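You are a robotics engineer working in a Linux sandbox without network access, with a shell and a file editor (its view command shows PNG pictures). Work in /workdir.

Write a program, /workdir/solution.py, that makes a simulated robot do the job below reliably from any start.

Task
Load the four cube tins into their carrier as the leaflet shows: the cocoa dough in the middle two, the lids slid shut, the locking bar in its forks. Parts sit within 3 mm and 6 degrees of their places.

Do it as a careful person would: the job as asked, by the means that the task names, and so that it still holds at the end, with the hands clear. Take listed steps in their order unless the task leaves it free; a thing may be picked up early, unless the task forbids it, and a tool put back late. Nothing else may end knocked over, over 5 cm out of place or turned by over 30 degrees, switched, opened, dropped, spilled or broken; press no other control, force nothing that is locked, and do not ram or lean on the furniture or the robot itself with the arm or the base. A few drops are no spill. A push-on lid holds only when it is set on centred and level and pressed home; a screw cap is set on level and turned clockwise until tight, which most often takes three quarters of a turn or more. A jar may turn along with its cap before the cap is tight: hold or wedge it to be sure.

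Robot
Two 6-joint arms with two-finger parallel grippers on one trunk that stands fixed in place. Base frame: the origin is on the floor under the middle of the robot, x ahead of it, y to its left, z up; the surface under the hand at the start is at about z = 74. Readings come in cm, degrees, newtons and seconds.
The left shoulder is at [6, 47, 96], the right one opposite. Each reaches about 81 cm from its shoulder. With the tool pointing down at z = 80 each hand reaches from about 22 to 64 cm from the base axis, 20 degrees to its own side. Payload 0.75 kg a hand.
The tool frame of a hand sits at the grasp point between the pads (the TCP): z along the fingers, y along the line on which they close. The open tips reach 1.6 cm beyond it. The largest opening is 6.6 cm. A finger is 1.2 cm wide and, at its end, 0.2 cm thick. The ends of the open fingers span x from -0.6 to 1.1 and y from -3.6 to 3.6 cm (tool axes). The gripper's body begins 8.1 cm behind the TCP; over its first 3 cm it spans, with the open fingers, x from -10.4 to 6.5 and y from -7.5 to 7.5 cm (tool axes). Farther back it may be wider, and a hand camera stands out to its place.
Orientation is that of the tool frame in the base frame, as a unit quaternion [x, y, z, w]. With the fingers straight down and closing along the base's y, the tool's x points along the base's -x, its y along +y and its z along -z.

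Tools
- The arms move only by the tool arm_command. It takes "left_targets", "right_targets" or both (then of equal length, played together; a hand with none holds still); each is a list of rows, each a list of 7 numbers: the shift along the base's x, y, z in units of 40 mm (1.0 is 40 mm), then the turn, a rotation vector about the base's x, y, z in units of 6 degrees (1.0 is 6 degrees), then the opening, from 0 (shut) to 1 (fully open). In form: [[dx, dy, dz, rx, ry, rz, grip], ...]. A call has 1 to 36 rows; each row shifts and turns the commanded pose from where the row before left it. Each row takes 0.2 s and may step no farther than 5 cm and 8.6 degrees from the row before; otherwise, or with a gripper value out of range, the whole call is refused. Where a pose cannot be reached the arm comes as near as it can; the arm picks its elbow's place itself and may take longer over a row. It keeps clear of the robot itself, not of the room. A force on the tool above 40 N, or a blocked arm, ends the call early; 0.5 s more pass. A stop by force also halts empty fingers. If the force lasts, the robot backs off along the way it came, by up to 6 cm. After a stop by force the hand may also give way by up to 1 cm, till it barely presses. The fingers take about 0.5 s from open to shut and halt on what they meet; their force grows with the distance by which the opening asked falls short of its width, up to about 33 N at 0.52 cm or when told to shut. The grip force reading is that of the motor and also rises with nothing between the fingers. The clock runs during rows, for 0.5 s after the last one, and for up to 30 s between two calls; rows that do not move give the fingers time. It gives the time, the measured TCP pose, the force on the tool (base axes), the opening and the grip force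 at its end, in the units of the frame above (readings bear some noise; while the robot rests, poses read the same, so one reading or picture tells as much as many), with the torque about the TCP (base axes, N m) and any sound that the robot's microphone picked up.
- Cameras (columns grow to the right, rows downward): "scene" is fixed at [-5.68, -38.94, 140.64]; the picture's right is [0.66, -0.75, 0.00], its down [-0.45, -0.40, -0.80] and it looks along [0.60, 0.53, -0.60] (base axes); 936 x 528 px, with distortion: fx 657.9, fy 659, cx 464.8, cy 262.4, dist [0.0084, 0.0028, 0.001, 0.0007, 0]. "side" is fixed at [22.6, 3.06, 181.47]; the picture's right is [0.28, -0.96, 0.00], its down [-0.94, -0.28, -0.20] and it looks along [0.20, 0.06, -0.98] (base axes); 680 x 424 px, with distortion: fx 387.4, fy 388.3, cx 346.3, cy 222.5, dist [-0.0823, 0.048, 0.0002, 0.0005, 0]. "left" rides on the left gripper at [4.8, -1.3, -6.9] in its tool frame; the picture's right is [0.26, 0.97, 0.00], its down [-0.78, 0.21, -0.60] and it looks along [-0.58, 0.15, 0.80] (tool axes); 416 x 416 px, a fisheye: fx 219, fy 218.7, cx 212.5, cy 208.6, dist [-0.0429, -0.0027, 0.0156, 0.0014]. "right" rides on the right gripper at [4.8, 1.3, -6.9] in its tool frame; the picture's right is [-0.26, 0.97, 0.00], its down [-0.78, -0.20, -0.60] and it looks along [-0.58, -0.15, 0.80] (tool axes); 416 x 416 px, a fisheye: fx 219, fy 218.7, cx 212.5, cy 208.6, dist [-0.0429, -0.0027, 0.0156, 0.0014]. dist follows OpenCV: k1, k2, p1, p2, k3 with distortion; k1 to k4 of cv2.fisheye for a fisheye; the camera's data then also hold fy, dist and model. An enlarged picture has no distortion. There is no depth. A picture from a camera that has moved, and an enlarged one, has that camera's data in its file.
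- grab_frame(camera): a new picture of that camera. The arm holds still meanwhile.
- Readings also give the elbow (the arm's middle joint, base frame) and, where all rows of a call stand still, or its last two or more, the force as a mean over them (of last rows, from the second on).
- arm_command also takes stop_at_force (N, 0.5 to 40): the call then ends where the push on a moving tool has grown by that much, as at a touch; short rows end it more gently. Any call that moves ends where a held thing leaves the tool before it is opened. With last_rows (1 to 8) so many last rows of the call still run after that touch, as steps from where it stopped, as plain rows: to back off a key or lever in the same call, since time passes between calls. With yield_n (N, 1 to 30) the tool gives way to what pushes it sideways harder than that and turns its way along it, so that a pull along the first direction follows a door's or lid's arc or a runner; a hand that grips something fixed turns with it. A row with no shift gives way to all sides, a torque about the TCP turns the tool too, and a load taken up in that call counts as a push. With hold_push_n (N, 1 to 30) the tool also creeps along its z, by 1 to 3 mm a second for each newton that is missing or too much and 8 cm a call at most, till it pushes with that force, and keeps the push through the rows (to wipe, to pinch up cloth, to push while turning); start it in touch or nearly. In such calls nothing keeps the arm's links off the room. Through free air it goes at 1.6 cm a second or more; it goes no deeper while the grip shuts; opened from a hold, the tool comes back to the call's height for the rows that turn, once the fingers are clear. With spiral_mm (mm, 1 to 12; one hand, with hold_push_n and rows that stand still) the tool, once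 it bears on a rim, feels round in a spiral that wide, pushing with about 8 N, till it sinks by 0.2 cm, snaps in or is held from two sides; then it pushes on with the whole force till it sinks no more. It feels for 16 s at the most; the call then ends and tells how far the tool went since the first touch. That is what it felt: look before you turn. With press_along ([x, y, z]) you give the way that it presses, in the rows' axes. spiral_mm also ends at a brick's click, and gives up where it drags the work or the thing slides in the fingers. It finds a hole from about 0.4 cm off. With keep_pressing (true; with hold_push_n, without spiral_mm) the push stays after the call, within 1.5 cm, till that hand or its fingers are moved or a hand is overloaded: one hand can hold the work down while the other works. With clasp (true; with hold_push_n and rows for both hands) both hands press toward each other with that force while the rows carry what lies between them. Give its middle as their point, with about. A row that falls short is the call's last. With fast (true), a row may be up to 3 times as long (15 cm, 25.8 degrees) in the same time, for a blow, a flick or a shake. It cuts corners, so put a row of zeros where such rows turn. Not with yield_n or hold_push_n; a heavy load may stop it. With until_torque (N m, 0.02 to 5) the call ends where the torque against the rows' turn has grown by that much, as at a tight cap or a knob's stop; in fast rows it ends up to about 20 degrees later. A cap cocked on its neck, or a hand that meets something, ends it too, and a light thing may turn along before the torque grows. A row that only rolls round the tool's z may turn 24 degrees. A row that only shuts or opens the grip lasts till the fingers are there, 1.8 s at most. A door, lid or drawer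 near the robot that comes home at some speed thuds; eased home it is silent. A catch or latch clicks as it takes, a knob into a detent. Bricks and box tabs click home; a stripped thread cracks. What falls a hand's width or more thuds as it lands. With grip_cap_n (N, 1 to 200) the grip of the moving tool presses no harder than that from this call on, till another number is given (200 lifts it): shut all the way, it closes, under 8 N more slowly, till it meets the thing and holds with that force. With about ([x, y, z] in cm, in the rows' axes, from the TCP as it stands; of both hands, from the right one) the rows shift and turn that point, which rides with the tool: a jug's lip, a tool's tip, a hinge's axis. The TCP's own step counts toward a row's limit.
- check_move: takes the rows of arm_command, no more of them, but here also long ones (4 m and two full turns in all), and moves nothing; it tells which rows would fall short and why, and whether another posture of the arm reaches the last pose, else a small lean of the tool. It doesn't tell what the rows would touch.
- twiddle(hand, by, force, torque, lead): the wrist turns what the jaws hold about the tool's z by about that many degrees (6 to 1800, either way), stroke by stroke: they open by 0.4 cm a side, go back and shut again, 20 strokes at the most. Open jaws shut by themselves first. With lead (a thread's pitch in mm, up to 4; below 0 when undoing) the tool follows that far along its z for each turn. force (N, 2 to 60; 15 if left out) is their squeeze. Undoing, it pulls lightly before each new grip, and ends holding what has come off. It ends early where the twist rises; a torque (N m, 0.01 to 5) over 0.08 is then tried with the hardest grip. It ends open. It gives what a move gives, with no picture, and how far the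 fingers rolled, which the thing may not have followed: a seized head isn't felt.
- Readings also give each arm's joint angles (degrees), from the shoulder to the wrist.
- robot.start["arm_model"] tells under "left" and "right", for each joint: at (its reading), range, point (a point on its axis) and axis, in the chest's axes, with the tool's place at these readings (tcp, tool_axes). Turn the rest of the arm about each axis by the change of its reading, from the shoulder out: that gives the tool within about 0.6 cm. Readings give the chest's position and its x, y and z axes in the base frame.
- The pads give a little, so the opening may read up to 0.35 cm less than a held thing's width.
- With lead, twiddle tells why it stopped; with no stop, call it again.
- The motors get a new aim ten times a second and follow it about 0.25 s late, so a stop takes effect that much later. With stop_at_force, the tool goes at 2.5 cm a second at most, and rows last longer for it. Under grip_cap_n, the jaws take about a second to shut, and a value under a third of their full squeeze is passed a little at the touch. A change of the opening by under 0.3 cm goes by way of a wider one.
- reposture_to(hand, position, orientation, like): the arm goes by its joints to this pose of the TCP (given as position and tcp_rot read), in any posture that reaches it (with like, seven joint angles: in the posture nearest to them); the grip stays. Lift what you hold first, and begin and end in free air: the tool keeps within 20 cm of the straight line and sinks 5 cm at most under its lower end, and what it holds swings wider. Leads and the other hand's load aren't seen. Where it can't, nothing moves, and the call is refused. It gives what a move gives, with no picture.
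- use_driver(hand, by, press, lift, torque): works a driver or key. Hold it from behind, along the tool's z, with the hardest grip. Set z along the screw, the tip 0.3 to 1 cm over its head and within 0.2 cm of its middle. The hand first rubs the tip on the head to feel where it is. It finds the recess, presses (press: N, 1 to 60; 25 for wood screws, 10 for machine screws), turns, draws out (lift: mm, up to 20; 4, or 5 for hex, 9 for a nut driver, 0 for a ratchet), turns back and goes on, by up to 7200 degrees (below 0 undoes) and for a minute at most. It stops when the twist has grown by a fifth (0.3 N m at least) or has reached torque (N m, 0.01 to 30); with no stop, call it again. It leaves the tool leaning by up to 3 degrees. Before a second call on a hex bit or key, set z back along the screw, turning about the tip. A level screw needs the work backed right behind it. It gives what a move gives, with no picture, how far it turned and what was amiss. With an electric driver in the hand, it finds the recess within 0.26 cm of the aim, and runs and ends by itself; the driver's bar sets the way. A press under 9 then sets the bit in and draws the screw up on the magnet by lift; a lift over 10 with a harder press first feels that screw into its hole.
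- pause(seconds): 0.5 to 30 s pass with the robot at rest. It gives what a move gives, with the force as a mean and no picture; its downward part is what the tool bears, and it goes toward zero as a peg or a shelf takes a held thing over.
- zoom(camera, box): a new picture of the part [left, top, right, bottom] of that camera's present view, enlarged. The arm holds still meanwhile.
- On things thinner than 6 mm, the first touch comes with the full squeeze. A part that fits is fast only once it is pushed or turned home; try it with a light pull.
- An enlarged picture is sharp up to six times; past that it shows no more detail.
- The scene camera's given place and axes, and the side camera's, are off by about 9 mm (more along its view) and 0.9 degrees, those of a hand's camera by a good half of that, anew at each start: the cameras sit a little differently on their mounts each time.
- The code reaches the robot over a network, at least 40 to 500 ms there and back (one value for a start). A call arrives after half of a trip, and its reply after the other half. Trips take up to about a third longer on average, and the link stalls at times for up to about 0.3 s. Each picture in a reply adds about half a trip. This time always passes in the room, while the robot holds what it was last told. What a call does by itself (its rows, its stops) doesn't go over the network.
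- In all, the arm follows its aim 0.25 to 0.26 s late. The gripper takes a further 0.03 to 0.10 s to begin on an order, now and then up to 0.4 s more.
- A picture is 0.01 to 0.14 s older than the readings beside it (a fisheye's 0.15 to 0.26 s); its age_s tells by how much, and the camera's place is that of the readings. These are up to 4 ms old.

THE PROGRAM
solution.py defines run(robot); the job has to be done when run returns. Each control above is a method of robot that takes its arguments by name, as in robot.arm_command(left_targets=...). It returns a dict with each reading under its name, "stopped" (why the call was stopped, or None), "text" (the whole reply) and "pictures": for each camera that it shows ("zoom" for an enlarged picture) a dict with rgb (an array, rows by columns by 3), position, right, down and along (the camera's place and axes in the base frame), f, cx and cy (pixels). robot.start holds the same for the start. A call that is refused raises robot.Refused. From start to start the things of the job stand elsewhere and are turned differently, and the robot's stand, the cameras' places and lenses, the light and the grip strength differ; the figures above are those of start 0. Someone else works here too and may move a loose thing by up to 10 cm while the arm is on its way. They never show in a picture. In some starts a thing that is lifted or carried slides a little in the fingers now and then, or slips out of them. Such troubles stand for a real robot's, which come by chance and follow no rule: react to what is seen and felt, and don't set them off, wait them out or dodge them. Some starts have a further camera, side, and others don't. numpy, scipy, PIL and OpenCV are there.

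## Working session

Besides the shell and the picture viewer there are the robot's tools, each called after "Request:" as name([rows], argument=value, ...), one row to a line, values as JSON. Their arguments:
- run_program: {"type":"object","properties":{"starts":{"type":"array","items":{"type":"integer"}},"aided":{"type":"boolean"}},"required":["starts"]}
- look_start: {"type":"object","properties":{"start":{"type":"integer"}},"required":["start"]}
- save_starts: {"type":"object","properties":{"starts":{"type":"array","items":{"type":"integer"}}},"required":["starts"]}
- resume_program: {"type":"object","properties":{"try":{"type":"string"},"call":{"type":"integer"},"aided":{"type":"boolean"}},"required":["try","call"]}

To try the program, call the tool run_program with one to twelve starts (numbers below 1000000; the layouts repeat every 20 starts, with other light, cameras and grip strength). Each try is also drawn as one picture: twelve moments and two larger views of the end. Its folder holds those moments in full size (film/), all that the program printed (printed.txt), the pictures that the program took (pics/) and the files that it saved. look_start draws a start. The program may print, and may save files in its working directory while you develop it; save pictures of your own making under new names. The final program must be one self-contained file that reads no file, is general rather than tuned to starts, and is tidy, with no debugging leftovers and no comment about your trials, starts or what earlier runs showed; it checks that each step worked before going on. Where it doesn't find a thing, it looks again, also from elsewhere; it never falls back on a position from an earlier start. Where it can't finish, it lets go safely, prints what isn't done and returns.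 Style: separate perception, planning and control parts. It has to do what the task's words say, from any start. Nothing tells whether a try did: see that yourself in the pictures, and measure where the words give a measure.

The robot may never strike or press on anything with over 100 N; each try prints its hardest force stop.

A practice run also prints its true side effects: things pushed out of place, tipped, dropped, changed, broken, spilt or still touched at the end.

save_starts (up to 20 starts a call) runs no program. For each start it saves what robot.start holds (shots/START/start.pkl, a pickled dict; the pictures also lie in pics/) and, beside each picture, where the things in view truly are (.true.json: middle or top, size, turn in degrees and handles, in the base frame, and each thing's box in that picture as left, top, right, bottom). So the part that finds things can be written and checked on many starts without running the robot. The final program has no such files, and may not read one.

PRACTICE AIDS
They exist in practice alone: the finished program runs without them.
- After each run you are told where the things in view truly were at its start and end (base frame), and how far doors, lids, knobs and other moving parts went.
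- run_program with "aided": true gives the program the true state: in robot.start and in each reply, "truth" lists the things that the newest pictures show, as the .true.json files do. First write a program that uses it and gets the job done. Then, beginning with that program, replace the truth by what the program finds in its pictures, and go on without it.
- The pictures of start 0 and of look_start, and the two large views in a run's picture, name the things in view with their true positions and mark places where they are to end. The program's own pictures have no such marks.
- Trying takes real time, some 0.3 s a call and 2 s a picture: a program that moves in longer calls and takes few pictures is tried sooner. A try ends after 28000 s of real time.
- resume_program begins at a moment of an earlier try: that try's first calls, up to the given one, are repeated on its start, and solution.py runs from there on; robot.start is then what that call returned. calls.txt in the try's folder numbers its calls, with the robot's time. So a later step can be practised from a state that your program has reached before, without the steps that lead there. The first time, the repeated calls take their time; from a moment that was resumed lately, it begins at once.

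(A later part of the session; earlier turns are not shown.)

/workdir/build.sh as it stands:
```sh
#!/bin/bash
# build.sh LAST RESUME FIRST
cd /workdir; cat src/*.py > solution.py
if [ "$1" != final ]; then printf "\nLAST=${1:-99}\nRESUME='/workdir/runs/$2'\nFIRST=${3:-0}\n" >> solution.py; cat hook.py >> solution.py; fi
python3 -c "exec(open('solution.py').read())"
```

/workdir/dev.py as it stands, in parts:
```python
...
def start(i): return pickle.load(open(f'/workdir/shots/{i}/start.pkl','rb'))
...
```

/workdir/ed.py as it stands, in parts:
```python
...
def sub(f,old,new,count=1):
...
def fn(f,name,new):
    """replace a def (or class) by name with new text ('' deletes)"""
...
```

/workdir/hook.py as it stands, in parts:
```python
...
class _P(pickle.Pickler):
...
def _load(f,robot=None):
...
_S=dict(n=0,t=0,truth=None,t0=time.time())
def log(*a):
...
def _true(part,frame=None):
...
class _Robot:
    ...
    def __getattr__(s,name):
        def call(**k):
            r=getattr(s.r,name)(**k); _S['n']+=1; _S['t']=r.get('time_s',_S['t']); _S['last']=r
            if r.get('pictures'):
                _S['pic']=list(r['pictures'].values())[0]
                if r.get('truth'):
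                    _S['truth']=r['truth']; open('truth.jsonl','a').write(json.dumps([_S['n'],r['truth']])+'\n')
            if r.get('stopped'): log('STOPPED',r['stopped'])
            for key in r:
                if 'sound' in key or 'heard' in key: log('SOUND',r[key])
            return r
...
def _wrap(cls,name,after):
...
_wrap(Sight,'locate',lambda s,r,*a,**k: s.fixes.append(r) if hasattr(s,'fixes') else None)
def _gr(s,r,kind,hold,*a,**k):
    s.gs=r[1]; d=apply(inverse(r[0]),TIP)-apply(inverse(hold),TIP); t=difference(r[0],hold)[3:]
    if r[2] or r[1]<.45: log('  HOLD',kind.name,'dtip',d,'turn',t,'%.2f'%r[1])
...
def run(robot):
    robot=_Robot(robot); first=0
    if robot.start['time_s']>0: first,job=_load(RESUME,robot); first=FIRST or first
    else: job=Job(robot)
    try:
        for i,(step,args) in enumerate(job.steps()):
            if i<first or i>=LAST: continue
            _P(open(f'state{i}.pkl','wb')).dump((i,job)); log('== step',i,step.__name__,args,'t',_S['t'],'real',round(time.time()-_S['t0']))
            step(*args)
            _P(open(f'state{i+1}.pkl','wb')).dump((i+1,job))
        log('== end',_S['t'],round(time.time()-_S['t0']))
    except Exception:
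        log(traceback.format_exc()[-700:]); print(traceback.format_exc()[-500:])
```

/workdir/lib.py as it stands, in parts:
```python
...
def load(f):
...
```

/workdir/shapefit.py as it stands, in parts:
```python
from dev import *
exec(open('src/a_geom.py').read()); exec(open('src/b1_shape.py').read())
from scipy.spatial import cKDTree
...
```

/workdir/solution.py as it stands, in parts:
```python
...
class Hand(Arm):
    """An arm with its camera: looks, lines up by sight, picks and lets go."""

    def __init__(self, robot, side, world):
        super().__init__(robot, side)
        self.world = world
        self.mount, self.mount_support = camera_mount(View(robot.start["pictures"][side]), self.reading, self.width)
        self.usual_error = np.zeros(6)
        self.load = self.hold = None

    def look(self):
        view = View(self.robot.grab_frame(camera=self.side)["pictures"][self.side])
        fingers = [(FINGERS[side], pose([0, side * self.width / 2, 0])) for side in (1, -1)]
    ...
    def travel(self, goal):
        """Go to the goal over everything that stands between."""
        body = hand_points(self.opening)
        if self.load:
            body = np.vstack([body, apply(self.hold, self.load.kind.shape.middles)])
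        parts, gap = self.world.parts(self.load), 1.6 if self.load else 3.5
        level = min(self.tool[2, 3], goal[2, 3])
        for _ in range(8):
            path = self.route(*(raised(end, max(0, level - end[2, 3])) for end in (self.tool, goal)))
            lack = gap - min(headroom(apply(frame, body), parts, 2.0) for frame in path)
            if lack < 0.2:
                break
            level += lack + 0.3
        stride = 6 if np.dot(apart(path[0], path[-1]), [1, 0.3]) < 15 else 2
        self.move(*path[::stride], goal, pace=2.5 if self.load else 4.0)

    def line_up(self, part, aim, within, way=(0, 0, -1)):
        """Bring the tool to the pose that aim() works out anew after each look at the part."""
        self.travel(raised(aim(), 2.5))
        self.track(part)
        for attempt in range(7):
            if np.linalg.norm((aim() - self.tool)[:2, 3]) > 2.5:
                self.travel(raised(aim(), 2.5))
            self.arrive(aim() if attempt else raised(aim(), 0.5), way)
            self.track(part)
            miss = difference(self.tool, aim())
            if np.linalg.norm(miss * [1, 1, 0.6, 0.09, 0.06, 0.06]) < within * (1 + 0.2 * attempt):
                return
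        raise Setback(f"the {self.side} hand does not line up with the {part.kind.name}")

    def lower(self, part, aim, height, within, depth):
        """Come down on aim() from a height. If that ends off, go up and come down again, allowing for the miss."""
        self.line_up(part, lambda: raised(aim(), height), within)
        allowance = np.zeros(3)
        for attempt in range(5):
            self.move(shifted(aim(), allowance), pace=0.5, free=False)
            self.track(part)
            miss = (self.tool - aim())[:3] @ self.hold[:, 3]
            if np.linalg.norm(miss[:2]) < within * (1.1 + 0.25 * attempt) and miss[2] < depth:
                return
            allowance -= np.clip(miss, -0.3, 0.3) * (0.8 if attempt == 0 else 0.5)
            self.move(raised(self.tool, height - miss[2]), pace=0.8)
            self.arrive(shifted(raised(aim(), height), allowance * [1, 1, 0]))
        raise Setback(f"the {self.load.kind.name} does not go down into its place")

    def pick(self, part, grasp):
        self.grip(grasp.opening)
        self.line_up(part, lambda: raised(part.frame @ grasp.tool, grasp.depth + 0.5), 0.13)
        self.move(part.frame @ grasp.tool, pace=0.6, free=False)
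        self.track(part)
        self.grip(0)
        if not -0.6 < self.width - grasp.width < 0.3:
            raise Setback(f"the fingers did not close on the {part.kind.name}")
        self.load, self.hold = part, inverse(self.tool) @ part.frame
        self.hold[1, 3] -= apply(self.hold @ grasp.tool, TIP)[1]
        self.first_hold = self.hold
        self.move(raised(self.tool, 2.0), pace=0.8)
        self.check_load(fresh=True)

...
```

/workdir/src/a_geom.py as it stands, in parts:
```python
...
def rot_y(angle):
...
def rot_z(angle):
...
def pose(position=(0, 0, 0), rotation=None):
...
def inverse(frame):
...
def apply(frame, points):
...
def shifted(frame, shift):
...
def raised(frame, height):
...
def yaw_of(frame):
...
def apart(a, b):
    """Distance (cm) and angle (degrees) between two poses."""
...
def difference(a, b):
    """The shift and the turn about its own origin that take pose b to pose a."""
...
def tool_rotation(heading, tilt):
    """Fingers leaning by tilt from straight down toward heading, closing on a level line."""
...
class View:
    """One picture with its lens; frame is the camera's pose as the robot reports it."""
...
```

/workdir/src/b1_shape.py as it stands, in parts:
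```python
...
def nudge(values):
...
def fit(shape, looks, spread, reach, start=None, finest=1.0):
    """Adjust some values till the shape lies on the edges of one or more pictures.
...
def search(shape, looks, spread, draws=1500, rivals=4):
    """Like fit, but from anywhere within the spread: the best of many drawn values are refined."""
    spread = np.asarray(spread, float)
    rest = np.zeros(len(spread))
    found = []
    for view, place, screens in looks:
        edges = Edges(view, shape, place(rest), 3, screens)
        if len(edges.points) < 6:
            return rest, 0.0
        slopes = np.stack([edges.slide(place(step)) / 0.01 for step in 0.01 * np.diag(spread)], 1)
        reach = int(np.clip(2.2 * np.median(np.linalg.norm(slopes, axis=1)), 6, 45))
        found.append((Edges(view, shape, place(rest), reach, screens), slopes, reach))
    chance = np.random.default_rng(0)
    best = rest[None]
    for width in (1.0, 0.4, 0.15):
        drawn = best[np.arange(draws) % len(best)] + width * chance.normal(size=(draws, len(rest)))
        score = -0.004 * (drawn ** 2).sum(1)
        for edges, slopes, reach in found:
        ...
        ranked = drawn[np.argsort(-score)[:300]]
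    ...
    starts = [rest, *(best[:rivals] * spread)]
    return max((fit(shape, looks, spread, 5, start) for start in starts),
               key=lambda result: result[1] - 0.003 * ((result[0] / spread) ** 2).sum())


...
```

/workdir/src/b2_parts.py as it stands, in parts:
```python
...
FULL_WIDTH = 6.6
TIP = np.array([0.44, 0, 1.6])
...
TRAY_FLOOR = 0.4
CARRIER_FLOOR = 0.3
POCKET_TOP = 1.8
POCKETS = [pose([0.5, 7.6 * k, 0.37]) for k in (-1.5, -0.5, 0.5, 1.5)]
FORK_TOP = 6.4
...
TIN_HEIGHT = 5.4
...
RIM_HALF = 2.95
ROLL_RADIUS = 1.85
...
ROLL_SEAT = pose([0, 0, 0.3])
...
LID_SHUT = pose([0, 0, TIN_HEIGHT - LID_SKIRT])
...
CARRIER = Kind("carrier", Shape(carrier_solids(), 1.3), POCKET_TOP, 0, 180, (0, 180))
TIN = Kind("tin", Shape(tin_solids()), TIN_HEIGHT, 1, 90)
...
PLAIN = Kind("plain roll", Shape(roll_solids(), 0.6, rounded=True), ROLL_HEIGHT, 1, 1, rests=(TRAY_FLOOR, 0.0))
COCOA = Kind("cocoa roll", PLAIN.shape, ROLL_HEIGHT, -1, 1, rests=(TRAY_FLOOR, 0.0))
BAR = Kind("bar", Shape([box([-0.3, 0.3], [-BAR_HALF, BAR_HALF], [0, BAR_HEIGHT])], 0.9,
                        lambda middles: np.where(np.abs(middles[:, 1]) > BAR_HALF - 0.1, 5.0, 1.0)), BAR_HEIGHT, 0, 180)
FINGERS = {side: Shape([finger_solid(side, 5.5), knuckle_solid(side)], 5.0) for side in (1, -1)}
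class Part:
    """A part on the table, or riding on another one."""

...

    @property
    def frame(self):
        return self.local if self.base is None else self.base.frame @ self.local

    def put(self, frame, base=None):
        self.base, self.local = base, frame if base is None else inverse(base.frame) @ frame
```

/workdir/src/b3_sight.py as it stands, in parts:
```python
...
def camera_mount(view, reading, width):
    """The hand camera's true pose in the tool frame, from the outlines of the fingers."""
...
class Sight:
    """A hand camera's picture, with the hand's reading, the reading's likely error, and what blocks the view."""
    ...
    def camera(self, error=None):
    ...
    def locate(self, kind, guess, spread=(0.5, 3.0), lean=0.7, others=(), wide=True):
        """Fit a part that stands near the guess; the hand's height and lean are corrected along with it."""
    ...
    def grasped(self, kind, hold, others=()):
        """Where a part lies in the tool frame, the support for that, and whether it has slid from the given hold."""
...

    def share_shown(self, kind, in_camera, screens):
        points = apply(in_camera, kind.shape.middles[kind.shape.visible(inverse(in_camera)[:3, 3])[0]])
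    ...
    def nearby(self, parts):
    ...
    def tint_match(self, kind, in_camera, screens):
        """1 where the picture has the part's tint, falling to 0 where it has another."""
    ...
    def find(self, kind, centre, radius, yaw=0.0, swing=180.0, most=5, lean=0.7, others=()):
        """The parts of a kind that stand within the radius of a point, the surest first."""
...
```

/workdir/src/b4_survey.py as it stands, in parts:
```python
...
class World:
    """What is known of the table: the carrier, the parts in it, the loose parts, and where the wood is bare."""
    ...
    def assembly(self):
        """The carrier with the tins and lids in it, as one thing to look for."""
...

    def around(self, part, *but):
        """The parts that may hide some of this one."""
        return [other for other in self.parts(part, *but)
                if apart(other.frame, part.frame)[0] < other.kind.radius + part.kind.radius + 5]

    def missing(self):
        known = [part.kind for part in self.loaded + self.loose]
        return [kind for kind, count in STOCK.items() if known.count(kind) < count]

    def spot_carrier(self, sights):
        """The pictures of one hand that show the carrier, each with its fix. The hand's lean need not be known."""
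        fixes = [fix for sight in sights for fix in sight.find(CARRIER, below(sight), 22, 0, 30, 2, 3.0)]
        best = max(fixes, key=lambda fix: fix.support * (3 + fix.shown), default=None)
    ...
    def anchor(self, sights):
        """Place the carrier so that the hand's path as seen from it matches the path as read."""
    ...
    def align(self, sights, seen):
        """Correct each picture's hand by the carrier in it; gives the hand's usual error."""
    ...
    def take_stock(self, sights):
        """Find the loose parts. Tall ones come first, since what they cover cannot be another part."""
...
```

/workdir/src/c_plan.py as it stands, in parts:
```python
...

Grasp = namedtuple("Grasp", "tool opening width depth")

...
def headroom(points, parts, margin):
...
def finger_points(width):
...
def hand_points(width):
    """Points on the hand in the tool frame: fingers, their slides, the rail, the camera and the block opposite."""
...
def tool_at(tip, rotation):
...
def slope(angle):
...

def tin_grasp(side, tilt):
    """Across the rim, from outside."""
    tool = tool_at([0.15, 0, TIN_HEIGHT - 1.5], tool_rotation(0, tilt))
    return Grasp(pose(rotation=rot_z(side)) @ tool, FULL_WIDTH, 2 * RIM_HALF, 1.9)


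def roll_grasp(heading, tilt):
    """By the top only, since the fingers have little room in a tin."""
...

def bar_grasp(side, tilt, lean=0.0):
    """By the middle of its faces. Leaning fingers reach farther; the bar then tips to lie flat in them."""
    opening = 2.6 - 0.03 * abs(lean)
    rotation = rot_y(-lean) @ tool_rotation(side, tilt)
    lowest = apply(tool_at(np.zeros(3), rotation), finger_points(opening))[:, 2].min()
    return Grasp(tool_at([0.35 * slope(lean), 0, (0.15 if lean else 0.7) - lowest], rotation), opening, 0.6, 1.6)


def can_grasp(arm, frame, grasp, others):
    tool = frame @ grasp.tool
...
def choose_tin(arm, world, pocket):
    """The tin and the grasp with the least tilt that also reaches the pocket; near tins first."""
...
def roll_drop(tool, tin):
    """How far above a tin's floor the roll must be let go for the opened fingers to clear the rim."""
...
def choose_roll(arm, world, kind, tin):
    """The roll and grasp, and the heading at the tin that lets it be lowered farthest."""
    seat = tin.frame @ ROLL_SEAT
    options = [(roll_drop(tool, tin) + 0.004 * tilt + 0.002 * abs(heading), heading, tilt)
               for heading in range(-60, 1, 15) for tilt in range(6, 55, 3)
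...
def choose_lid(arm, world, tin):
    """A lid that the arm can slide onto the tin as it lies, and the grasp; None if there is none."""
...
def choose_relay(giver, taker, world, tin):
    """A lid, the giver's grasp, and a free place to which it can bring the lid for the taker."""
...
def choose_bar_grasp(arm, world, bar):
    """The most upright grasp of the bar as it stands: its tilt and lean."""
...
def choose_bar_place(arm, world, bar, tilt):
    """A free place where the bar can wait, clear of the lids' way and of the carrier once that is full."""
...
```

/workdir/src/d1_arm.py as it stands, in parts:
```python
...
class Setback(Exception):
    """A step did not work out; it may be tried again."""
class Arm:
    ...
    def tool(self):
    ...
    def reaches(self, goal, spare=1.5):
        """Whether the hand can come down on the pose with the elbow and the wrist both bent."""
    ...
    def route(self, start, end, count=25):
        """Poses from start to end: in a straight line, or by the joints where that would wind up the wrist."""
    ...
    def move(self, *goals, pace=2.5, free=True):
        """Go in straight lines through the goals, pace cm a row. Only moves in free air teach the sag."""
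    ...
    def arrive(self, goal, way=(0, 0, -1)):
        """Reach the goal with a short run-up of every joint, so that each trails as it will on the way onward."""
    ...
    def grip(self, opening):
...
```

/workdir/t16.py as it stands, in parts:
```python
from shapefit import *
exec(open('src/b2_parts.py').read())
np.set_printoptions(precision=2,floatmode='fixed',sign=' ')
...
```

View /workdir/pics/a.png

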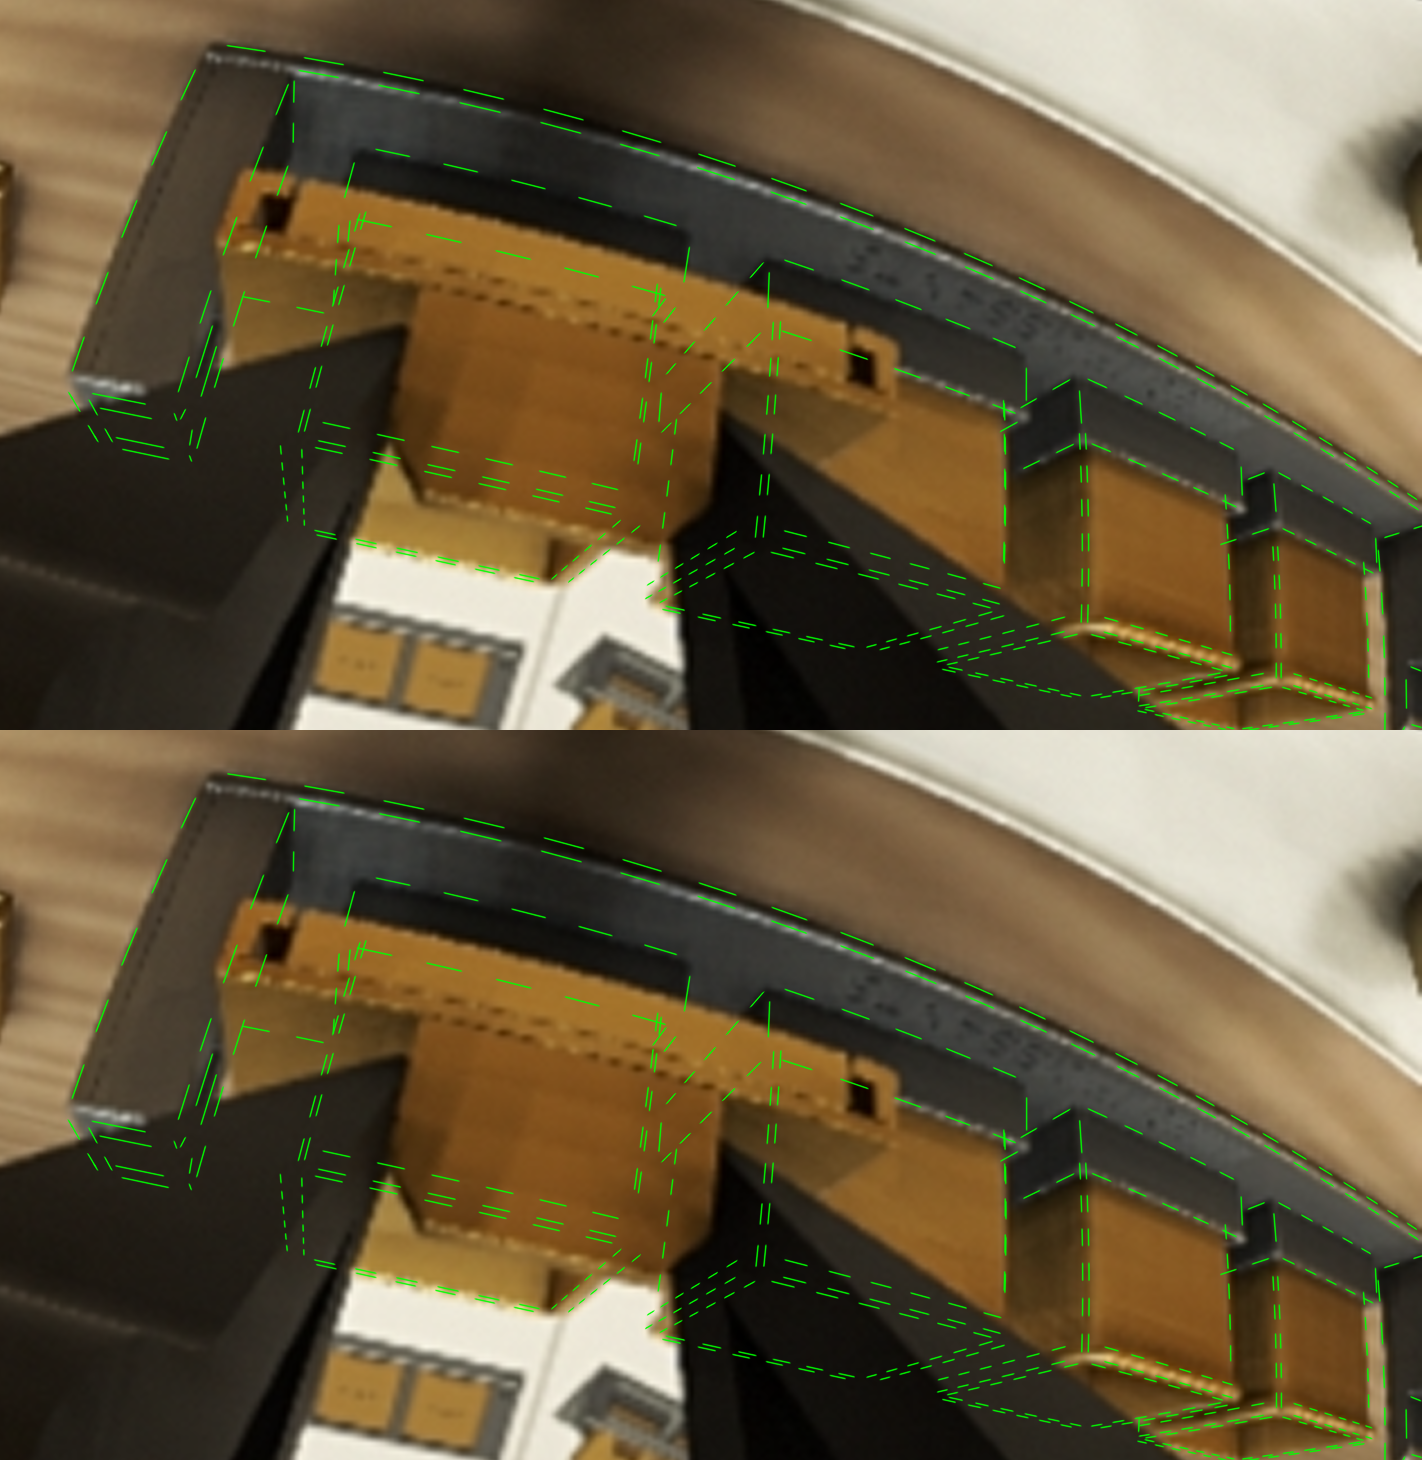

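```bash
cd /workdir && python3 - <<'E'
from ed import *
sub('b1_shape','''    return max((fit(shape, looks, spread, 5, start) for start in starts),
               key=lambda result: result[1] - 0.003 * ((result[0] / spread) ** 2).sum())
''','''    sharp = max((fit(shape, looks, spread, 5, start) for start in starts),
                key=lambda result: result[1] - 0.003 * ((result[0] / spread) ** 2).sum())
    broad = fit(shape, looks, spread, 7, sharp[0])
    return broad if broad[1] > sharp[1] - 0.03 else sharp
''')
sub('b2_parts','CARRIER_FLOOR = 0.3\nPOCKET_TOP = 1.8','CARRIER_FLOOR = 0.36\nPOCKET_TOP = 1.86')
sub('b2_parts','7.6 * k, 0.37]','7.6 * k, CARRIER_FLOOR]')
sub('b2_parts','''    def put(self''','''    @property
    def root(self):
        return self if self.base is None else self.base.root

    def put(self''')
sub('b3_sight','''    def share_shown(''','''    def gauge(self, part, spread, others):
        """Fit a part with the hand's error taken as known; gives its pose and the support for it."""
        def place(values):
            return inverse(self.camera()) @ part.frame @ nudge(values)

        screens = self.screens + self.nearby(others)
        values, support = search(part.kind.shape, [(self.view, place, screens)], spread)
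        return part.frame @ nudge(values), support * self.tint_match(part.kind, place(values), screens)

    def share_shown(''')
fn('b4_survey','around','''
    def around(self, part, *but):
        """The parts that may hide some of this one, save those that ride on it."""
        return [other for other in self.parts(part, *but) if other.root is not part
                and apart(other.frame, part.frame)[0] < other.kind.radius + part.kind.radius + 5]

    def fit_in(self, part, base, local):
        part.base, part.local = base, local
        self.loose.remove(part)
        self.loaded.append(part)
''')
sub('b4_survey','''        fixes = [fix for sight in sights for fix in sight.find(CARRIER,''','''        assembly = self.assembly()
        fixes = [fix for sight in sights for fix in sight.find(assembly,''')
sub('b4_survey','sight.find(CARRIER,','sight.find(assembly,')
sub('c_plan','"tool opening width depth")','"tool opening width depth tipping", defaults=[np.eye(4)])')
fn('c_plan','bar_grasp','''
def bar_grasp(side, tilt, lean=0.0):
    """By the middle of its faces. Leaning fingers reach farther; the bar then tips to lie flat in them."""
    opening = 2.6 - 0.03 * abs(lean)
    rotation = rot_y(-lean) @ tool_rotation(side, tilt)
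    lowest = apply(tool_at(np.zeros(3), rotation), finger_points(opening))[:, 2].min()
    tip = np.array([0.35 * slope(lean), 0, (0.15 if lean else 0.7) - lowest])
    return Grasp(tool_at(tip, rotation), opening, 0.6, 1.6, pose(tip, rot_y(-lean)) @ pose([0, 0, -tip[2]]))
''')
E
cat > src/d2_hand.py <<'E'


class Hand(Arm):
    """An arm with its camera: looks, lines up by sight, picks and lets go.

    load is the part in the fingers and hold its pose in the tool frame.
    """

    def __init__(self, robot, side, world):
        super().__init__(robot, side)
        self.world = world
        self.mount, self.mount_support = camera_mount(View(robot.start["pictures"][side]), self.reading, self.width)
        self.usual_error = np.zeros(6)
        self.load = self.hold = self.steady_hold = self.picked_at = None
        self.held_width = 0.0

    def look(self):
        """Take a picture, and make sure of the load in it."""
        view = View(self.robot.grab_frame(camera=self.side)["pictures"][self.side])
        fingers = [(FINGERS[side], pose([0, side * self.width / 2, 0])) for side in (1, -1)]
        sight = Sight(view, self.mount, self.reading, self.error, fingers)
        if self.load:
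            self.load.put(self.tool @ self.hold)
            self.hold, support, slid = sight.grasped(self.load.kind, self.steady_hold, self.world.around(self.load))
            if self.width < 0.6 * self.held_width or support < 0.3:
                part, self.load = self.load, None
                raise Setback(f"the {part.kind.name} slipped out of the fingers")
            if slid:
                self.steady_hold = self.hold
            sight.screens.append((self.load.kind.shape, inverse(self.mount) @ self.hold))
        sight.error = self.usual_error
        return sight

    def track(self, part):
        """Look at a part and correct where it and the hand are taken to be."""
        sight = self.look()
        kind = self.world.assembly() if part is self.world.carrier else part.kind
        others = self.world.around(part, self.load)
        fix = sight.locate(kind, part.frame, others=others)
        if fix.support < 0.5:
            raise Setback(f"the {kind.name} is not where it was")
        part.root.put(fix.frame @ inverse(part.frame) @ part.root.frame)
        self.error = sight.error = fix.error
        return sight

    def travel(self, goal):
        """Go to the goal over everything that stands between."""
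        body = hand_points(self.width)
        if self.load:
            body = np.vstack([body, apply(self.hold, self.load.kind.shape.middles)])
        parts, gap = self.world.parts(self.load), 1.6 if self.load else 3.5
        level = min(self.tool[2, 3], goal[2, 3])
        for _ in range(8):
            path = self.route(*(raised(end, max(0, level - end[2, 3])) for end in (self.tool, goal)))
            lack = gap - min(headroom(apply(frame, body), parts, 2.0) for frame in path)
            if lack < 0.2:
                break
            level += lack + 0.3
        stride = 6 if np.dot(apart(path[0], path[-1]), [1, 0.3]) < 15 else 2
        self.move(*path[::stride], goal, pace=2.5 if self.load else 4.0)

    def line_up(self, part, aim, within, way=(0, 0, -1)):
        """Bring the tool to the pose that aim() works out anew after each look at the part."""
        self.travel(raised(aim(), 2.5))
        self.track(part)
        for attempt in range(7):
            if not self.reaches(aim(), 0.5):
                raise Setback(f"the {self.side} hand cannot reach the {part.kind.name} like this")
            self.arrive(aim() if attempt else raised(aim(), 0.3), way)
            self.track(part)
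            miss = difference(self.tool, aim())
            if np.linalg.norm(miss * [1, 1, 0.3, 0.09, 0.06, 0.06]) < within * (1 + 0.2 * attempt):
                return
        raise Setback(f"the {self.side} hand does not line up with the {part.kind.name}")

    def lower(self, part, aim, height, within, depth):
        """Come down on aim() from a height. If that ends off, go up and come down again, allowing for the miss."""
        self.line_up(part, lambda: raised(aim(), height), 0.15)
        allowance = np.zeros(3)
        for attempt in range(6):
            self.move(shifted(aim(), allowance), pace=0.5, free=False)
            self.track(part)
            miss = (self.tool - aim())[:3] @ self.hold[:, 3]
            if np.linalg.norm(miss[:2]) < within * (1 + 0.2 * attempt) and miss[2] < depth:
                return
            allowance -= np.clip(miss, -0.3, 0.3) * (0.8 if attempt == 0 else 0.5)
            self.move(raised(self.tool, height - miss[2]), pace=0.8)
            self.arrive(shifted(raised(aim(), height), allowance * [1, 1, 0]))
        raise Setback(f"the {self.load.kind.name} does not go down into its place")

    def pick(self, part, grasp):
        self.grip(grasp.opening)
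        self.line_up(part, lambda: raised(part.frame @ grasp.tool, grasp.depth + 0.5), 0.16)
        self.move(part.frame @ grasp.tool, pace=0.6, free=False)
        self.track(part)
        self.grip(0)
        if not max(grasp.width - 0.6, 0.3 * grasp.width) < self.width < grasp.width + 0.3:
            raise Setback(f"the fingers did not close on the {part.kind.name}")
        hold = inverse(self.tool) @ part.frame
        hold[1, 3] -= apply(hold @ grasp.tool, TIP)[1]
        self.load, self.held_width, self.picked_at = part, self.width, part.frame
        self.hold = self.steady_hold = hold @ grasp.tipping
        self.move(raised(self.tool, 2.0), pace=0.8)
        self.look()
        self.steady_hold = self.hold

    def let_go(self, frame, gap, away=(0, 0, 4.0)):
        """Open by the gap and withdraw; the load is expected to come to rest at the frame."""
        self.load.put(frame)
        self.load = None
        self.grip(self.width + gap)
        if gap < 0.6 and self.width < self.opening - 0.1:
            self.grip(self.opening - 0.35)
        self.move(raised(self.tool, 2.5), shifted(self.tool, away), pace=0.8)

    def set_down(self, place):
        part = self.load
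        self.travel(raised(place @ inverse(self.hold), 2.5))
        self.look()
        self.arrive(raised(place @ inverse(self.hold), 1.2))
        self.move(raised(place @ inverse(self.hold), -0.1), pace=0.5, free=False)
        self.let_go(place, 2.0)
        self.track(part)
E
cat > src/e_job.py <<'E'


# ============================================================================
# The job
# ============================================================================

LOOKOUTS = {"left": [([39, 44, 97], 0, 5), ([56, 44, 97], 0, 10), ([58, 27, 94], -12, 18), ([56, 10, 94], -12, 27),
                     ([39, 16, 97], -12, 8)],
            "right": [([55, -9, 96], 20, 20), ([39, -9, 97], 15, 8)]}
REST = {"left": pose([36, 42, 98], tool_rotation(0, 10)), "right": pose([36, -30, 100], tool_rotation(20, 10))}


class Job:
    def __init__(self, robot):
        self.world = World()
        self.left, self.right = (Hand(robot, side, self.world) for side in ("left", "right"))

    def tour(self, hand):
        sights = []
        for position, heading, tilt in LOOKOUTS[hand.side]:
            hand.arrive(pose(position, tool_rotation(heading, tilt)))
            sights.append(hand.look())
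        hand.move(REST[hand.side], pace=4.0)
        return sights

    def survey(self):
        left, right = self.tour(self.left), self.tour(self.right)
        self.left.usual_error = self.left.error = self.world.anchor(left)
        self.right.usual_error = self.right.error = self.world.align(right, self.world.spot_carrier(right))
        self.world.take_stock(left + right)

    def tin_in(self, slot):
        return next(part for part in self.world.loaded if part.kind is TIN and apart(part.local, POCKETS[slot])[0] < 2)

    def confirm(self, part, base, local, spread, tolerance):
        """Measure a part that has just been let go against its place, and count it as loaded if it sits there."""
        sight = self.left.track(base if part.kind in (PLAIN, COCOA) else self.world.carrier)
        part.put(base.frame @ local)
        frame, support = sight.gauge(part, spread, self.world.around(part))
        miss = difference(inverse(part.frame) @ frame, np.eye(4))
        log("CONFIRM", part.kind.name, miss, support)
        self.world.fit_in(part, base, local)

    def load_tin(self, slot):
        hand, carrier = self.left, self.world.carrier
        tin, grasp = choose_tin(hand, self.world, carrier.frame @ POCKETS[slot])
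        hand.pick(tin, grasp)
        hand.lower(carrier, lambda: carrier.frame @ POCKETS[slot] @ inverse(hand.hold), POCKET_TOP + 0.3, 0.25, 0.5)
        hand.let_go(carrier.frame @ POCKETS[slot], 0.9)
        self.confirm(tin, carrier, POCKETS[slot], [0.4, 0.4, 0.6, 4, 4, 2], 0.3)

    def load_roll(self, slot):
        hand, tin = self.left, self.tin_in(slot)
        roll, grasp = choose_roll(hand, self.world, COCOA if slot in (1, 2) else PLAIN, tin)
        hand.pick(roll, grasp)

        def lowest():
            seated = tin.frame @ ROLL_SEAT @ inverse(hand.hold)
            return raised(seated, roll_drop(seated, tin))

        hand.lower(tin, lowest, TIN_HEIGHT - 0.7, 0.1, 0.35)
        hand.let_go(tin.frame @ ROLL_SEAT, 0.55, (0.7, -0.7, 6.0))
        self.confirm(roll, tin, ROLL_SEAT, [0.3, 0.3, 0.03, 0.1, 0.1, 0.01], 0.25)

    def close_tin(self, slot):
        hand, tin, carrier = self.left, self.tin_in(slot), self.world.carrier
        if not choose_lid(hand, self.world, tin):
            self.relay_lid(tin)
        lid, grasp = choose_lid(hand, self.world, tin)
        hand.pick(lid, grasp)

        def slid(back, up=0.0):
            return tin.frame @ pose([-back, 0, up]) @ LID_SHUT @ inverse(hand.hold)

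        hand.line_up(carrier, lambda: slid(6.0, 0.8), 0.14, (1, 0, -1))
        for back, up in ((5.2, -0.05), (4.0, -0.05), (1.5, 0), (-0.25, 0)):
            hand.move(slid(back, up), pace=0.4, free=False)
            hand.track(carrier)
        hand.let_go(tin.frame @ LID_SHUT, 2.0)
        self.confirm(lid, tin, LID_SHUT, [0.6, 0.2, 0.3, 2, 3, 2], 0.3)

    def relay_lid(self, tin):
        hand = self.right
        lid, grasp, place = choose_relay(hand, self.left, self.world, tin)
        self.left.travel(REST["left"])
        hand.pick(lid, grasp)
        hand.set_down(place)
        hand.travel(REST["right"])

    def fetch_bar(self):
        hand = self.left
        bar = next(part for part in self.world.loose if part.kind is BAR)
        tilt, lean = choose_bar_grasp(hand, self.world, bar)
        place = choose_bar_place(hand, self.world, bar, tilt)
        log("BAR", tilt, lean, place[:2, 3], yaw_of(place))
        hand.pick(bar, bar_grasp(-90, tilt, lean))
        hand.set_down(place)

    def steps(self):
        yield self.survey, ()
        yield self.fetch_bar, ()
        for step in (self.load_tin, self.load_roll, self.close_tin):
            for slot in range(4):
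                yield step, (slot,)


def run(robot):
    job = Job(robot)
    for step, arguments in job.steps():
        step(*arguments)
E
python3 - <<'E'
from ed import *
sub('hook.py',"""def _gr(s,r,kind,hold,*a,**k):""","""def _ga(s,r,part,*a,**k):
    f=f's/{s.n:03d}.fit'; old=_load(f); _P(open(f,'wb')).dump([(part.kind,inverse(s.camera())@r[0])]+old)
    a=_true(part); b=min((t for t in _S['truth'] or [] if t['name']=='cube tin'),key=lambda t:np.hypot(*(t['centre'][:2]-part.frame[:2,3])),default=None)
    if a and b and a is not b: log('   true',rot_z(-yaw_of(part.frame))@(np.array(a['centre'])-b['centre']),a['tilt'])
_wrap(Sight,'gauge',_ga)
def _gr(s,r,kind,hold,*a,**k):""")
E
./build.sh 99
```

```text
(no output)
```

Request:
run_program(starts=[0], aided=true)

```text
start 0: the program ran to its end; ended at 139 s after 75 calls; force stops 0; side effects: cube tin0 is still touched; picture: runs/015_start0/film.png
truly, at the start (base frame, cm): tin carrier middle [60.6, 17.5, 77.2], turned -86.0 degrees; cube tin middle [43.7, 40.1, 76.7], turned -114.0 degrees; frozen plain dough roll middle [47.2, 25.8, 76.4], turned -85.0 degrees; sliding lid middle [42.2, -5.7, 75.4], turned -110.0 degrees; cube tin middle [47.5, 48.8, 76.7], turned -84.0 degrees; frozen cocoa dough roll middle [48.5, 11.8, 76.4], turned -15.0 degrees; sliding lid middle [40.8, -15.8, 75.4], turned -113.0 degrees; cube tin middle [54.4, 40.8, 76.7], turned -92.0 degrees; frozen cocoa dough roll middle [49.1, 4.9, 76.4], turned 55.0 degrees; sliding lid middle [64.9, -8.4, 75.4], turned -103.0 degrees; cube tin middle [57.3, 54.0, 76.7], turned -98.0 degrees; frozen plain dough roll middle [47.9, 18.8, 76.4], turned 125.0 degrees; sliding lid middle [53.2, -9.7, 75.4],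 turned -67.0 degrees; locking bar middle [68.6, 20.3, 74.8], turned -88.0 degrees; valve cage middle [46.5, -28.5, 75.5], turned -90.0 degrees; valve ball middle [48.5, -36.1, 75.5], turned -90.0 degrees
truly, at the end (base frame, cm): tin carrier middle [61.1, 17.0, 77.2], turned -85.0 degrees; cube tin middle [62.3, 5.8, 79.6], turned -85.0 degrees; frozen plain dough roll middle [47.2, 25.8, 76.4], turned -85.0 degrees; sliding lid middle [42.2, -5.7, 75.4], turned -110.0 degrees; cube tin middle [47.5, 48.8, 76.7], turned -84.0 degrees; frozen cocoa dough roll middle [48.5, 11.8, 76.4], turned -15.0 degrees; sliding lid middle [40.8, -15.8, 75.4], turned -113.0 degrees; cube tin middle [54.4, 40.8, 76.7], turned -92.0 degrees; frozen cocoa dough roll middle [49.1, 4.9, 76.4], turned 55.0 degrees; sliding lid middle [64.9, -8.4, 75.4], turned -103.0 degrees; cube tin middle [57.3, 54.0, 76.7], turned -98.0 degrees; frozen plain dough roll middle [47.9, 18.8, 76.4], turned 125.0 degrees; sliding lid middle [53.2, -9.7, 75.4], turned -67.0 degrees; locking bar middle [40.2, 22.9, 74.8], turned -79.0 degrees; dough tray middle [48.2, 15.3, 74.4], turned -85.0 degrees; leaflet middle [84.4, 17.6, 87.3], turned -90.0 degrees
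e 1458, in run
    step(*args)
    ~~~~^^^^^^^
  File "solution.py", line 1312, in load_tin
    hand.lower(carrier, lambda: carrier.frame @ POCKETS[slot] @ inverse(hand.hold), POCKET_TOP + 0.3, 0.25, 0.5)
    ~~~~~~~~~~^^^^^^^^^^^^^^^^^^^^^^^^^^^^^^^^^^^^^^^^^^^^^^^^^^^^^^^^^^^^^^^^^^^^^^^^^^^^^^^^^^^^^^^^^^^^^^^^^^
  File "solution.py", line 1230, in lower
    raise Setback(f"the {self.load.kind.name} does not go down into its place")
<run_path>.Setback: the tin does not go down into its place
```

```bash
cd /workdir && ./lg
```

```text
015_start0
[0] == step 0 survey () t 0 real 0
[16] == step 1 fetch_bar () t 27.2 real 37
[16] BAR 25 20 [40.00 23.00] 10.0
[25] l bar x4 .69 tip [-.06 .04 1.01]
[26] l grip .0 -> .51
[35] l bar x1 .62 tip [.30 .07 5.04]
[35] == step 2 load_tin (0,) t 77.5 real 69
[42] l tin x3 .67 tip [.07 .24 3.81]
[43] l grip .0 -> 5.66
[61] l carrier x6 .67 load [.63 -11.42 1.41 -.76 .10 .51] .68 true [.55 -11.47 1.40] 0
[65] HOLD tin dtip [.13 -.01 -.04] turn [.17 4.17 -.24] .69
[73] l carrier x3 .67 load [.65 -11.49 1.67 -.88 -.35 .18] .61 true [.67 -11.51 1.60] 0
[75] Traceback (most recent call last):
 hand.lower(carrier, lambda: carrier.frame @ POCKETS[slot] @ inverse(hand.hold), POCKET_TOP + .3, .25, .5)
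 raise Setback(f"the x1 does not go down into its place")
<run_path>.Setback: the tin does not go down into its place
```

```bash
cd /workdir && ./lg 015 47 74 1 | cut -c1-150; SC=1.2 C=4 CROP="(0,0,416,330)" python3 v.py 015 23 25 28 30 35 53 61 73
```

```text
015_start0
[47] l carrier {60.8 17.6 3.6 sh .45 de [-.33 -.21 .37] } .66 load [-.31 -11.19 3.33 1.47 2.41 -.47] .68 true [-.21 -11.31 3.30] 3
[49] l carrier {60.8 17.6 3.6 sh .39 de [-.38 -.20 .42] } .66 load [.65 -11.21 2.80 -.23 -.04 .33] .67 true [.70 -11.27 2.80] 1
[51] l carrier {60.9 17.6 3.4 sh .39 de [-.35 -.28 .46] } .65 load [.56 -11.38 2.60 -.01 .01 .13] .69 true [.61 -11.46 2.50] 0
[53] l carrier {60.9 17.5 3.9 sh .39 de [-.39 -.52 .35] } .69 load [.58 -11.43 1.51 -.46 -.47 -.14] .66 true [.52 -11.46 1.50] 1
[57] l carrier {61.0 17.4 4.1 sh .40 de [-.40 -.47 .41] } .68 load [.61 -11.32 1.35 -.87 -.31 .62] .63 true [.58 -11.37 1.30] 1
[61] l carrier {61.1 17.3 4.2 sh .39 de [-.40 -.51 .37] } .67 load [.63 -11.42 1.41 -.76 .10 .51] .68 true [.55 -11.47 1.40] 0
[65] HOLD tin dtip [.13 -.01 -.04] turn [.17 4.17 -.24] .69
[65] l carrier {61.1 17.3 4.4 sh .37 de [-.40 -.54 .36] } .66 load [.57 -11.43 1.41 -1.00 1.49 .34] .69 true [.63 -11.48 1.40] 1
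[69] l carrier {61.4 17.1 4.9 sh .38 de [-.37 -.58 .20] } .66 load [.60 -11.36 1.53 -1.85 -1.06 .50] .68 true [.53 -11.39 1.50] 2
[73] l carrier {61.4 17.1 5.1 sh .34 de [-.41 -.57 .15] } .67 load [.65 -11.49 1.67 -.88 -.35 .18] .61 true [.67 -11.51 1.60] 0
```

View /workdir/pics/a.png

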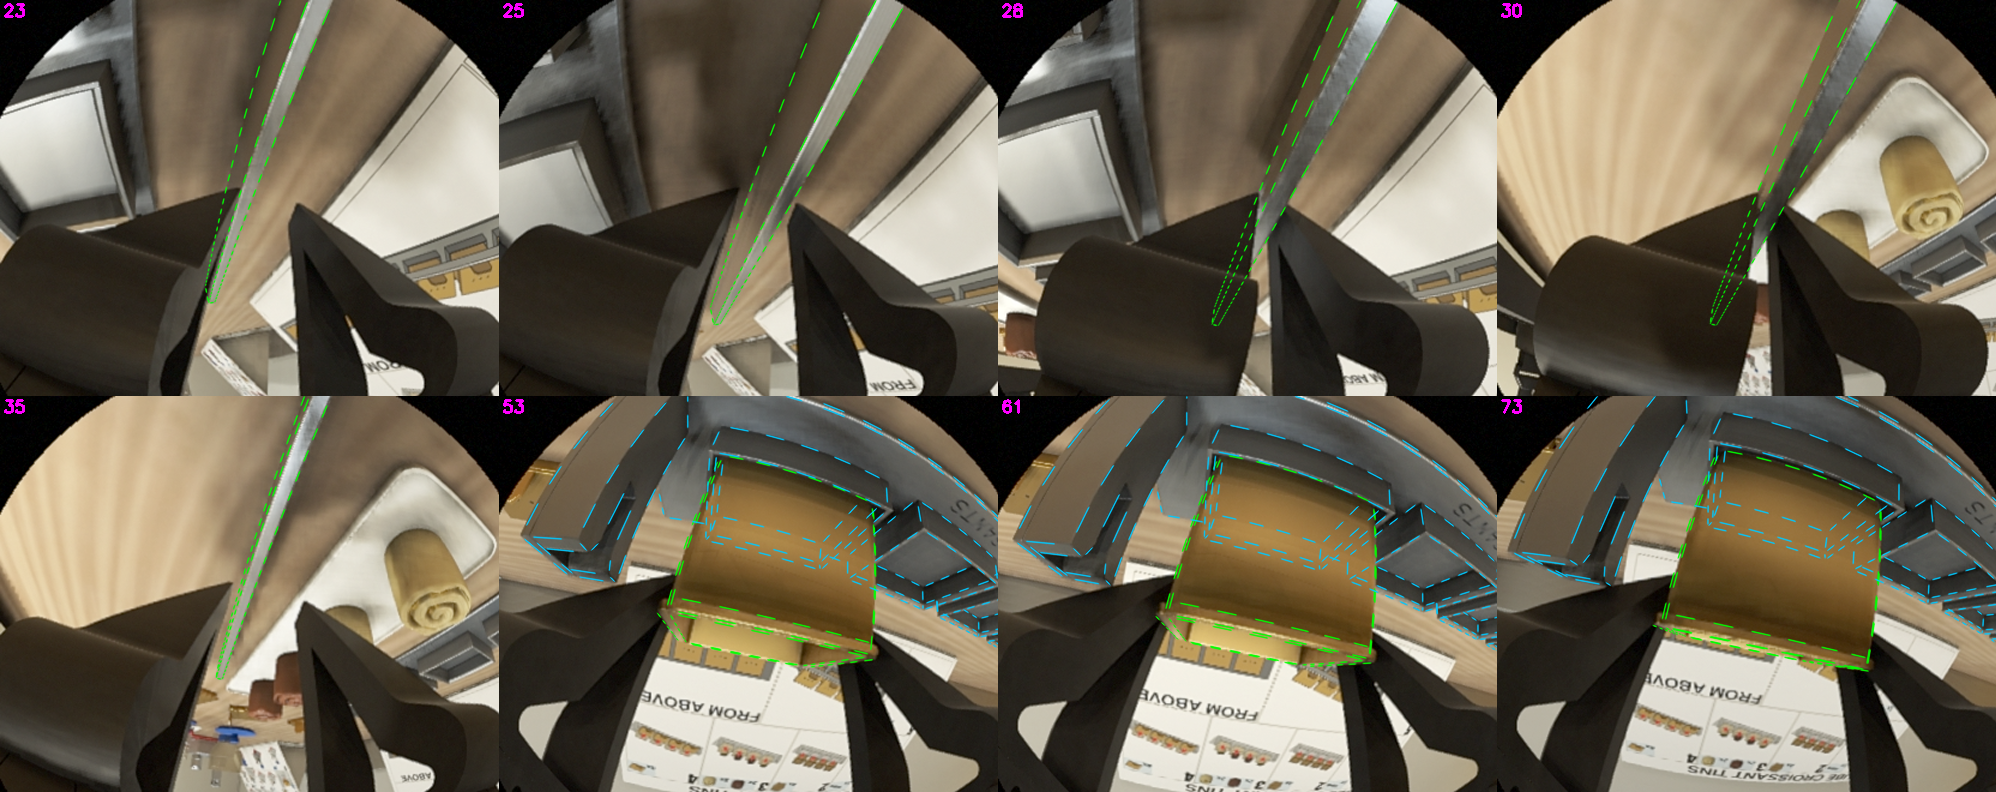

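```bash
cd /workdir && python3 - <<'E'
from ed import *
fn('c_plan','tin_grasp','''
def tin_grasp(side, tilt):
    """Across the rim, from outside; slanting fingers take it higher up, so as to pass over the forks."""
    depth = np.interp(tilt, [25, 45], [1.5, 0.95])
    tool = tool_at([0.1, 0, TIN_HEIGHT - depth], tool_rotation(0, tilt))
    return Grasp(pose(rotation=rot_z(side)) @ tool, FULL_WIDTH, 2 * RIM_HALF, depth + 0.5)
''')
fn('c_plan','roll_drop','''
def clear_of(tool, width, part):
    """The tool pose, raised as far as fingers of that width need to stay off the part."""
    return raised(tool, max(0.0, 0.15 - headroom(apply(tool, finger_points(width)), [part], 0.1)))
''')
sub('c_plan','(roll_drop(tool, tin) + 0.004','(clear_of(tool, ROLL_RELEASE, tin)[2, 3] - tool[2, 3] + 0.004')
sub('c_plan','defaults=[np.eye(4)])\n','defaults=[np.eye(4)])\nROLL_RELEASE = 2 * ROLL_RADIUS + 0.3\nTIN_RELEASE = 2 * RIM_HALF + 0.5\n')
sub('e_job','''        hand.lower(carrier, lambda: carrier.frame @ POCKETS[slot] @ inverse(hand.hold), POCKET_TOP + 0.3, 0.25, 0.5)
        hand.let_go(carrier.frame @ POCKETS[slot], 0.9)''','''        hand.lower(carrier, lambda: clear_of(carrier.frame @ POCKETS[slot] @ inverse(hand.hold), TIN_RELEASE, carrier),
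                   POCKET_TOP + 0.3, 0.25, 0.45)
        hand.let_go(carrier.frame @ POCKETS[slot], 0.8)''')
sub('e_job','''
        def lowest():
            seated = tin.frame @ ROLL_SEAT @ inverse(hand.hold)
            return raised(seated, roll_drop(seated, tin))

        hand.lower(tin, lowest, TIN_HEIGHT - 0.7, 0.1, 0.35)''','''        hand.lower(tin, lambda: clear_of(tin.frame @ ROLL_SEAT @ inverse(hand.hold), ROLL_RELEASE, tin),
                   TIN_HEIGHT - 0.7, 0.1, 0.35)''')
sub('hook.py',"print(traceback.format_exc()[-500:])","print(sys.exc_info()[1])")
sub('hook.py',"log(traceback.format_exc()[-700:])","log('EXC',[(f.name,f.lineno) for f in traceback.extract_tb(sys.exc_info()[2])][1:],repr(sys.exc_info()[1]))")
E
python3 - <<'E'
from lib import *
C=Part(CARRIER,pose([0,0,74]));T=Part(TIN,pose([0,0,74]))
for t in range(15,61,9):
    a=C.frame@POCKETS[0]@tin_grasp(0,t).tool; b=T.frame@ROLL_SEAT@roll_grasp(-45,t).tool; print(t,round((clear_of(a,TIN_RELEASE,C)-a)[2,3],2),round((clear_of(b,ROLL_RELEASE,T)-b)[2,3],2))
E
./build.sh 99 015_start0/state2.pkl
```

```text
15 0.0 1.23
24 0.0 1.4
33 0.0 1.59
42 0.56 1.79
51 0.89 2.01
60 1.31 2.23
```

Request:
resume_program(try="015_start0", call=35, aided=true)

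```text
start 0: the program ran to its end; ended at 116 s after 24 calls; force stops 0; side effects: none; picture: runs/016_start0/film.png
truly, at the start (base frame, cm): tin carrier middle [60.6, 17.5, 77.2], turned -86.0 degrees; cube tin middle [43.7, 40.1, 76.7], turned -114.0 degrees; frozen plain dough roll middle [47.2, 25.8, 76.4], turned -85.0 degrees; sliding lid middle [42.2, -5.7, 75.4], turned -110.0 degrees; cube tin middle [47.5, 48.8, 76.7], turned -84.0 degrees; frozen cocoa dough roll middle [48.5, 11.8, 76.4], turned -15.0 degrees; sliding lid middle [40.8, -15.8, 75.4], turned -113.0 degrees; cube tin middle [54.4, 40.8, 76.7], turned -92.0 degrees; frozen cocoa dough roll middle [49.1, 4.9, 76.4], turned 55.0 degrees; sliding lid middle [64.9, -8.4, 75.4], turned -103.0 degrees; cube tin middle [57.3, 54.0, 76.7], turned -98.0 degrees; frozen plain dough roll middle [47.9, 18.8, 76.4], turned 125.0 degrees; sliding lid middle [53.2, -9.7, 75.4], turned -67.0 degrees; locking bar middle [68.6, 20.3, 74.8], turned -88.0 degrees; valve cage middle [46.5, -28.5, 75.5], turned -90.0 degrees; valve ball middle [48.5, -36.1, 75.5], turned -90.0 degrees
truly, at the end (base frame, cm): tin carrier middle [60.6, 17.5, 77.2], turned -86.0 degrees; cube tin middle [61.9, 6.2, 77.1], turned -86.0 degrees; frozen plain dough roll middle [47.2, 25.8, 76.4], turned -85.0 degrees; sliding lid middle [42.2, -5.7, 75.4], turned -110.0 degrees; cube tin middle [47.5, 48.8, 76.7], turned -84.0 degrees; frozen cocoa dough roll middle [48.5, 11.8, 76.4], turned -15.0 degrees; sliding lid middle [40.8, -15.8, 75.4], turned -113.0 degrees; cube tin middle [44.4, 41.5, 76.7], turned -96.0 degrees; frozen cocoa dough roll middle [49.1, 4.9, 76.4], turned 55.0 degrees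; sliding lid middle [64.9, -8.4, 75.4], turned -103.0 degrees; cube tin middle [57.3, 54.0, 76.7], turned -98.0 degrees; frozen plain dough roll middle [47.9, 18.8, 76.4], turned 125.0 degrees; sliding lid middle [53.2, -9.7, 75.4], turned -67.0 degrees; locking bar middle [40.2, 22.9, 74.8], turned -79.0 degrees; dough tray middle [48.2, 15.3, 74.4], turned -85.0 degrees; valve cage middle [46.5, -28.5, 75.5], turned -90.0 degrees
the tin is not where it was
```

```bash
cd /workdir && ./lg
```

```text
016_start0
[0] == step 2 load_tin (0,) t 0 real 46
[7] l tin x3 .69 tip [.05 .14 4.30]
[8] l grip .0 -> 5.82
[16] l carrier x3 .66 load [.54 -11.33 1.10 -.35 .61 .37] .69 true [.59 -11.36 1.10] 0
[19] l carrier x1 .67 tip [.89 -11.37 9.31]
[19] CONFIRM tin [.12 .03 .04 -.56 -.04 -.38] .72
[19] == step 3 load_tin (1,) t 108.1 real 72
[22] l tin x1 .73 tip [-.15 .23 10.46]
[24] EXC [('load_tin', 1314), ('pick', 1237), ('line_up', 1214), ('g', 1426), ('track', 1185)] Setback('the tin is not where it was')
```

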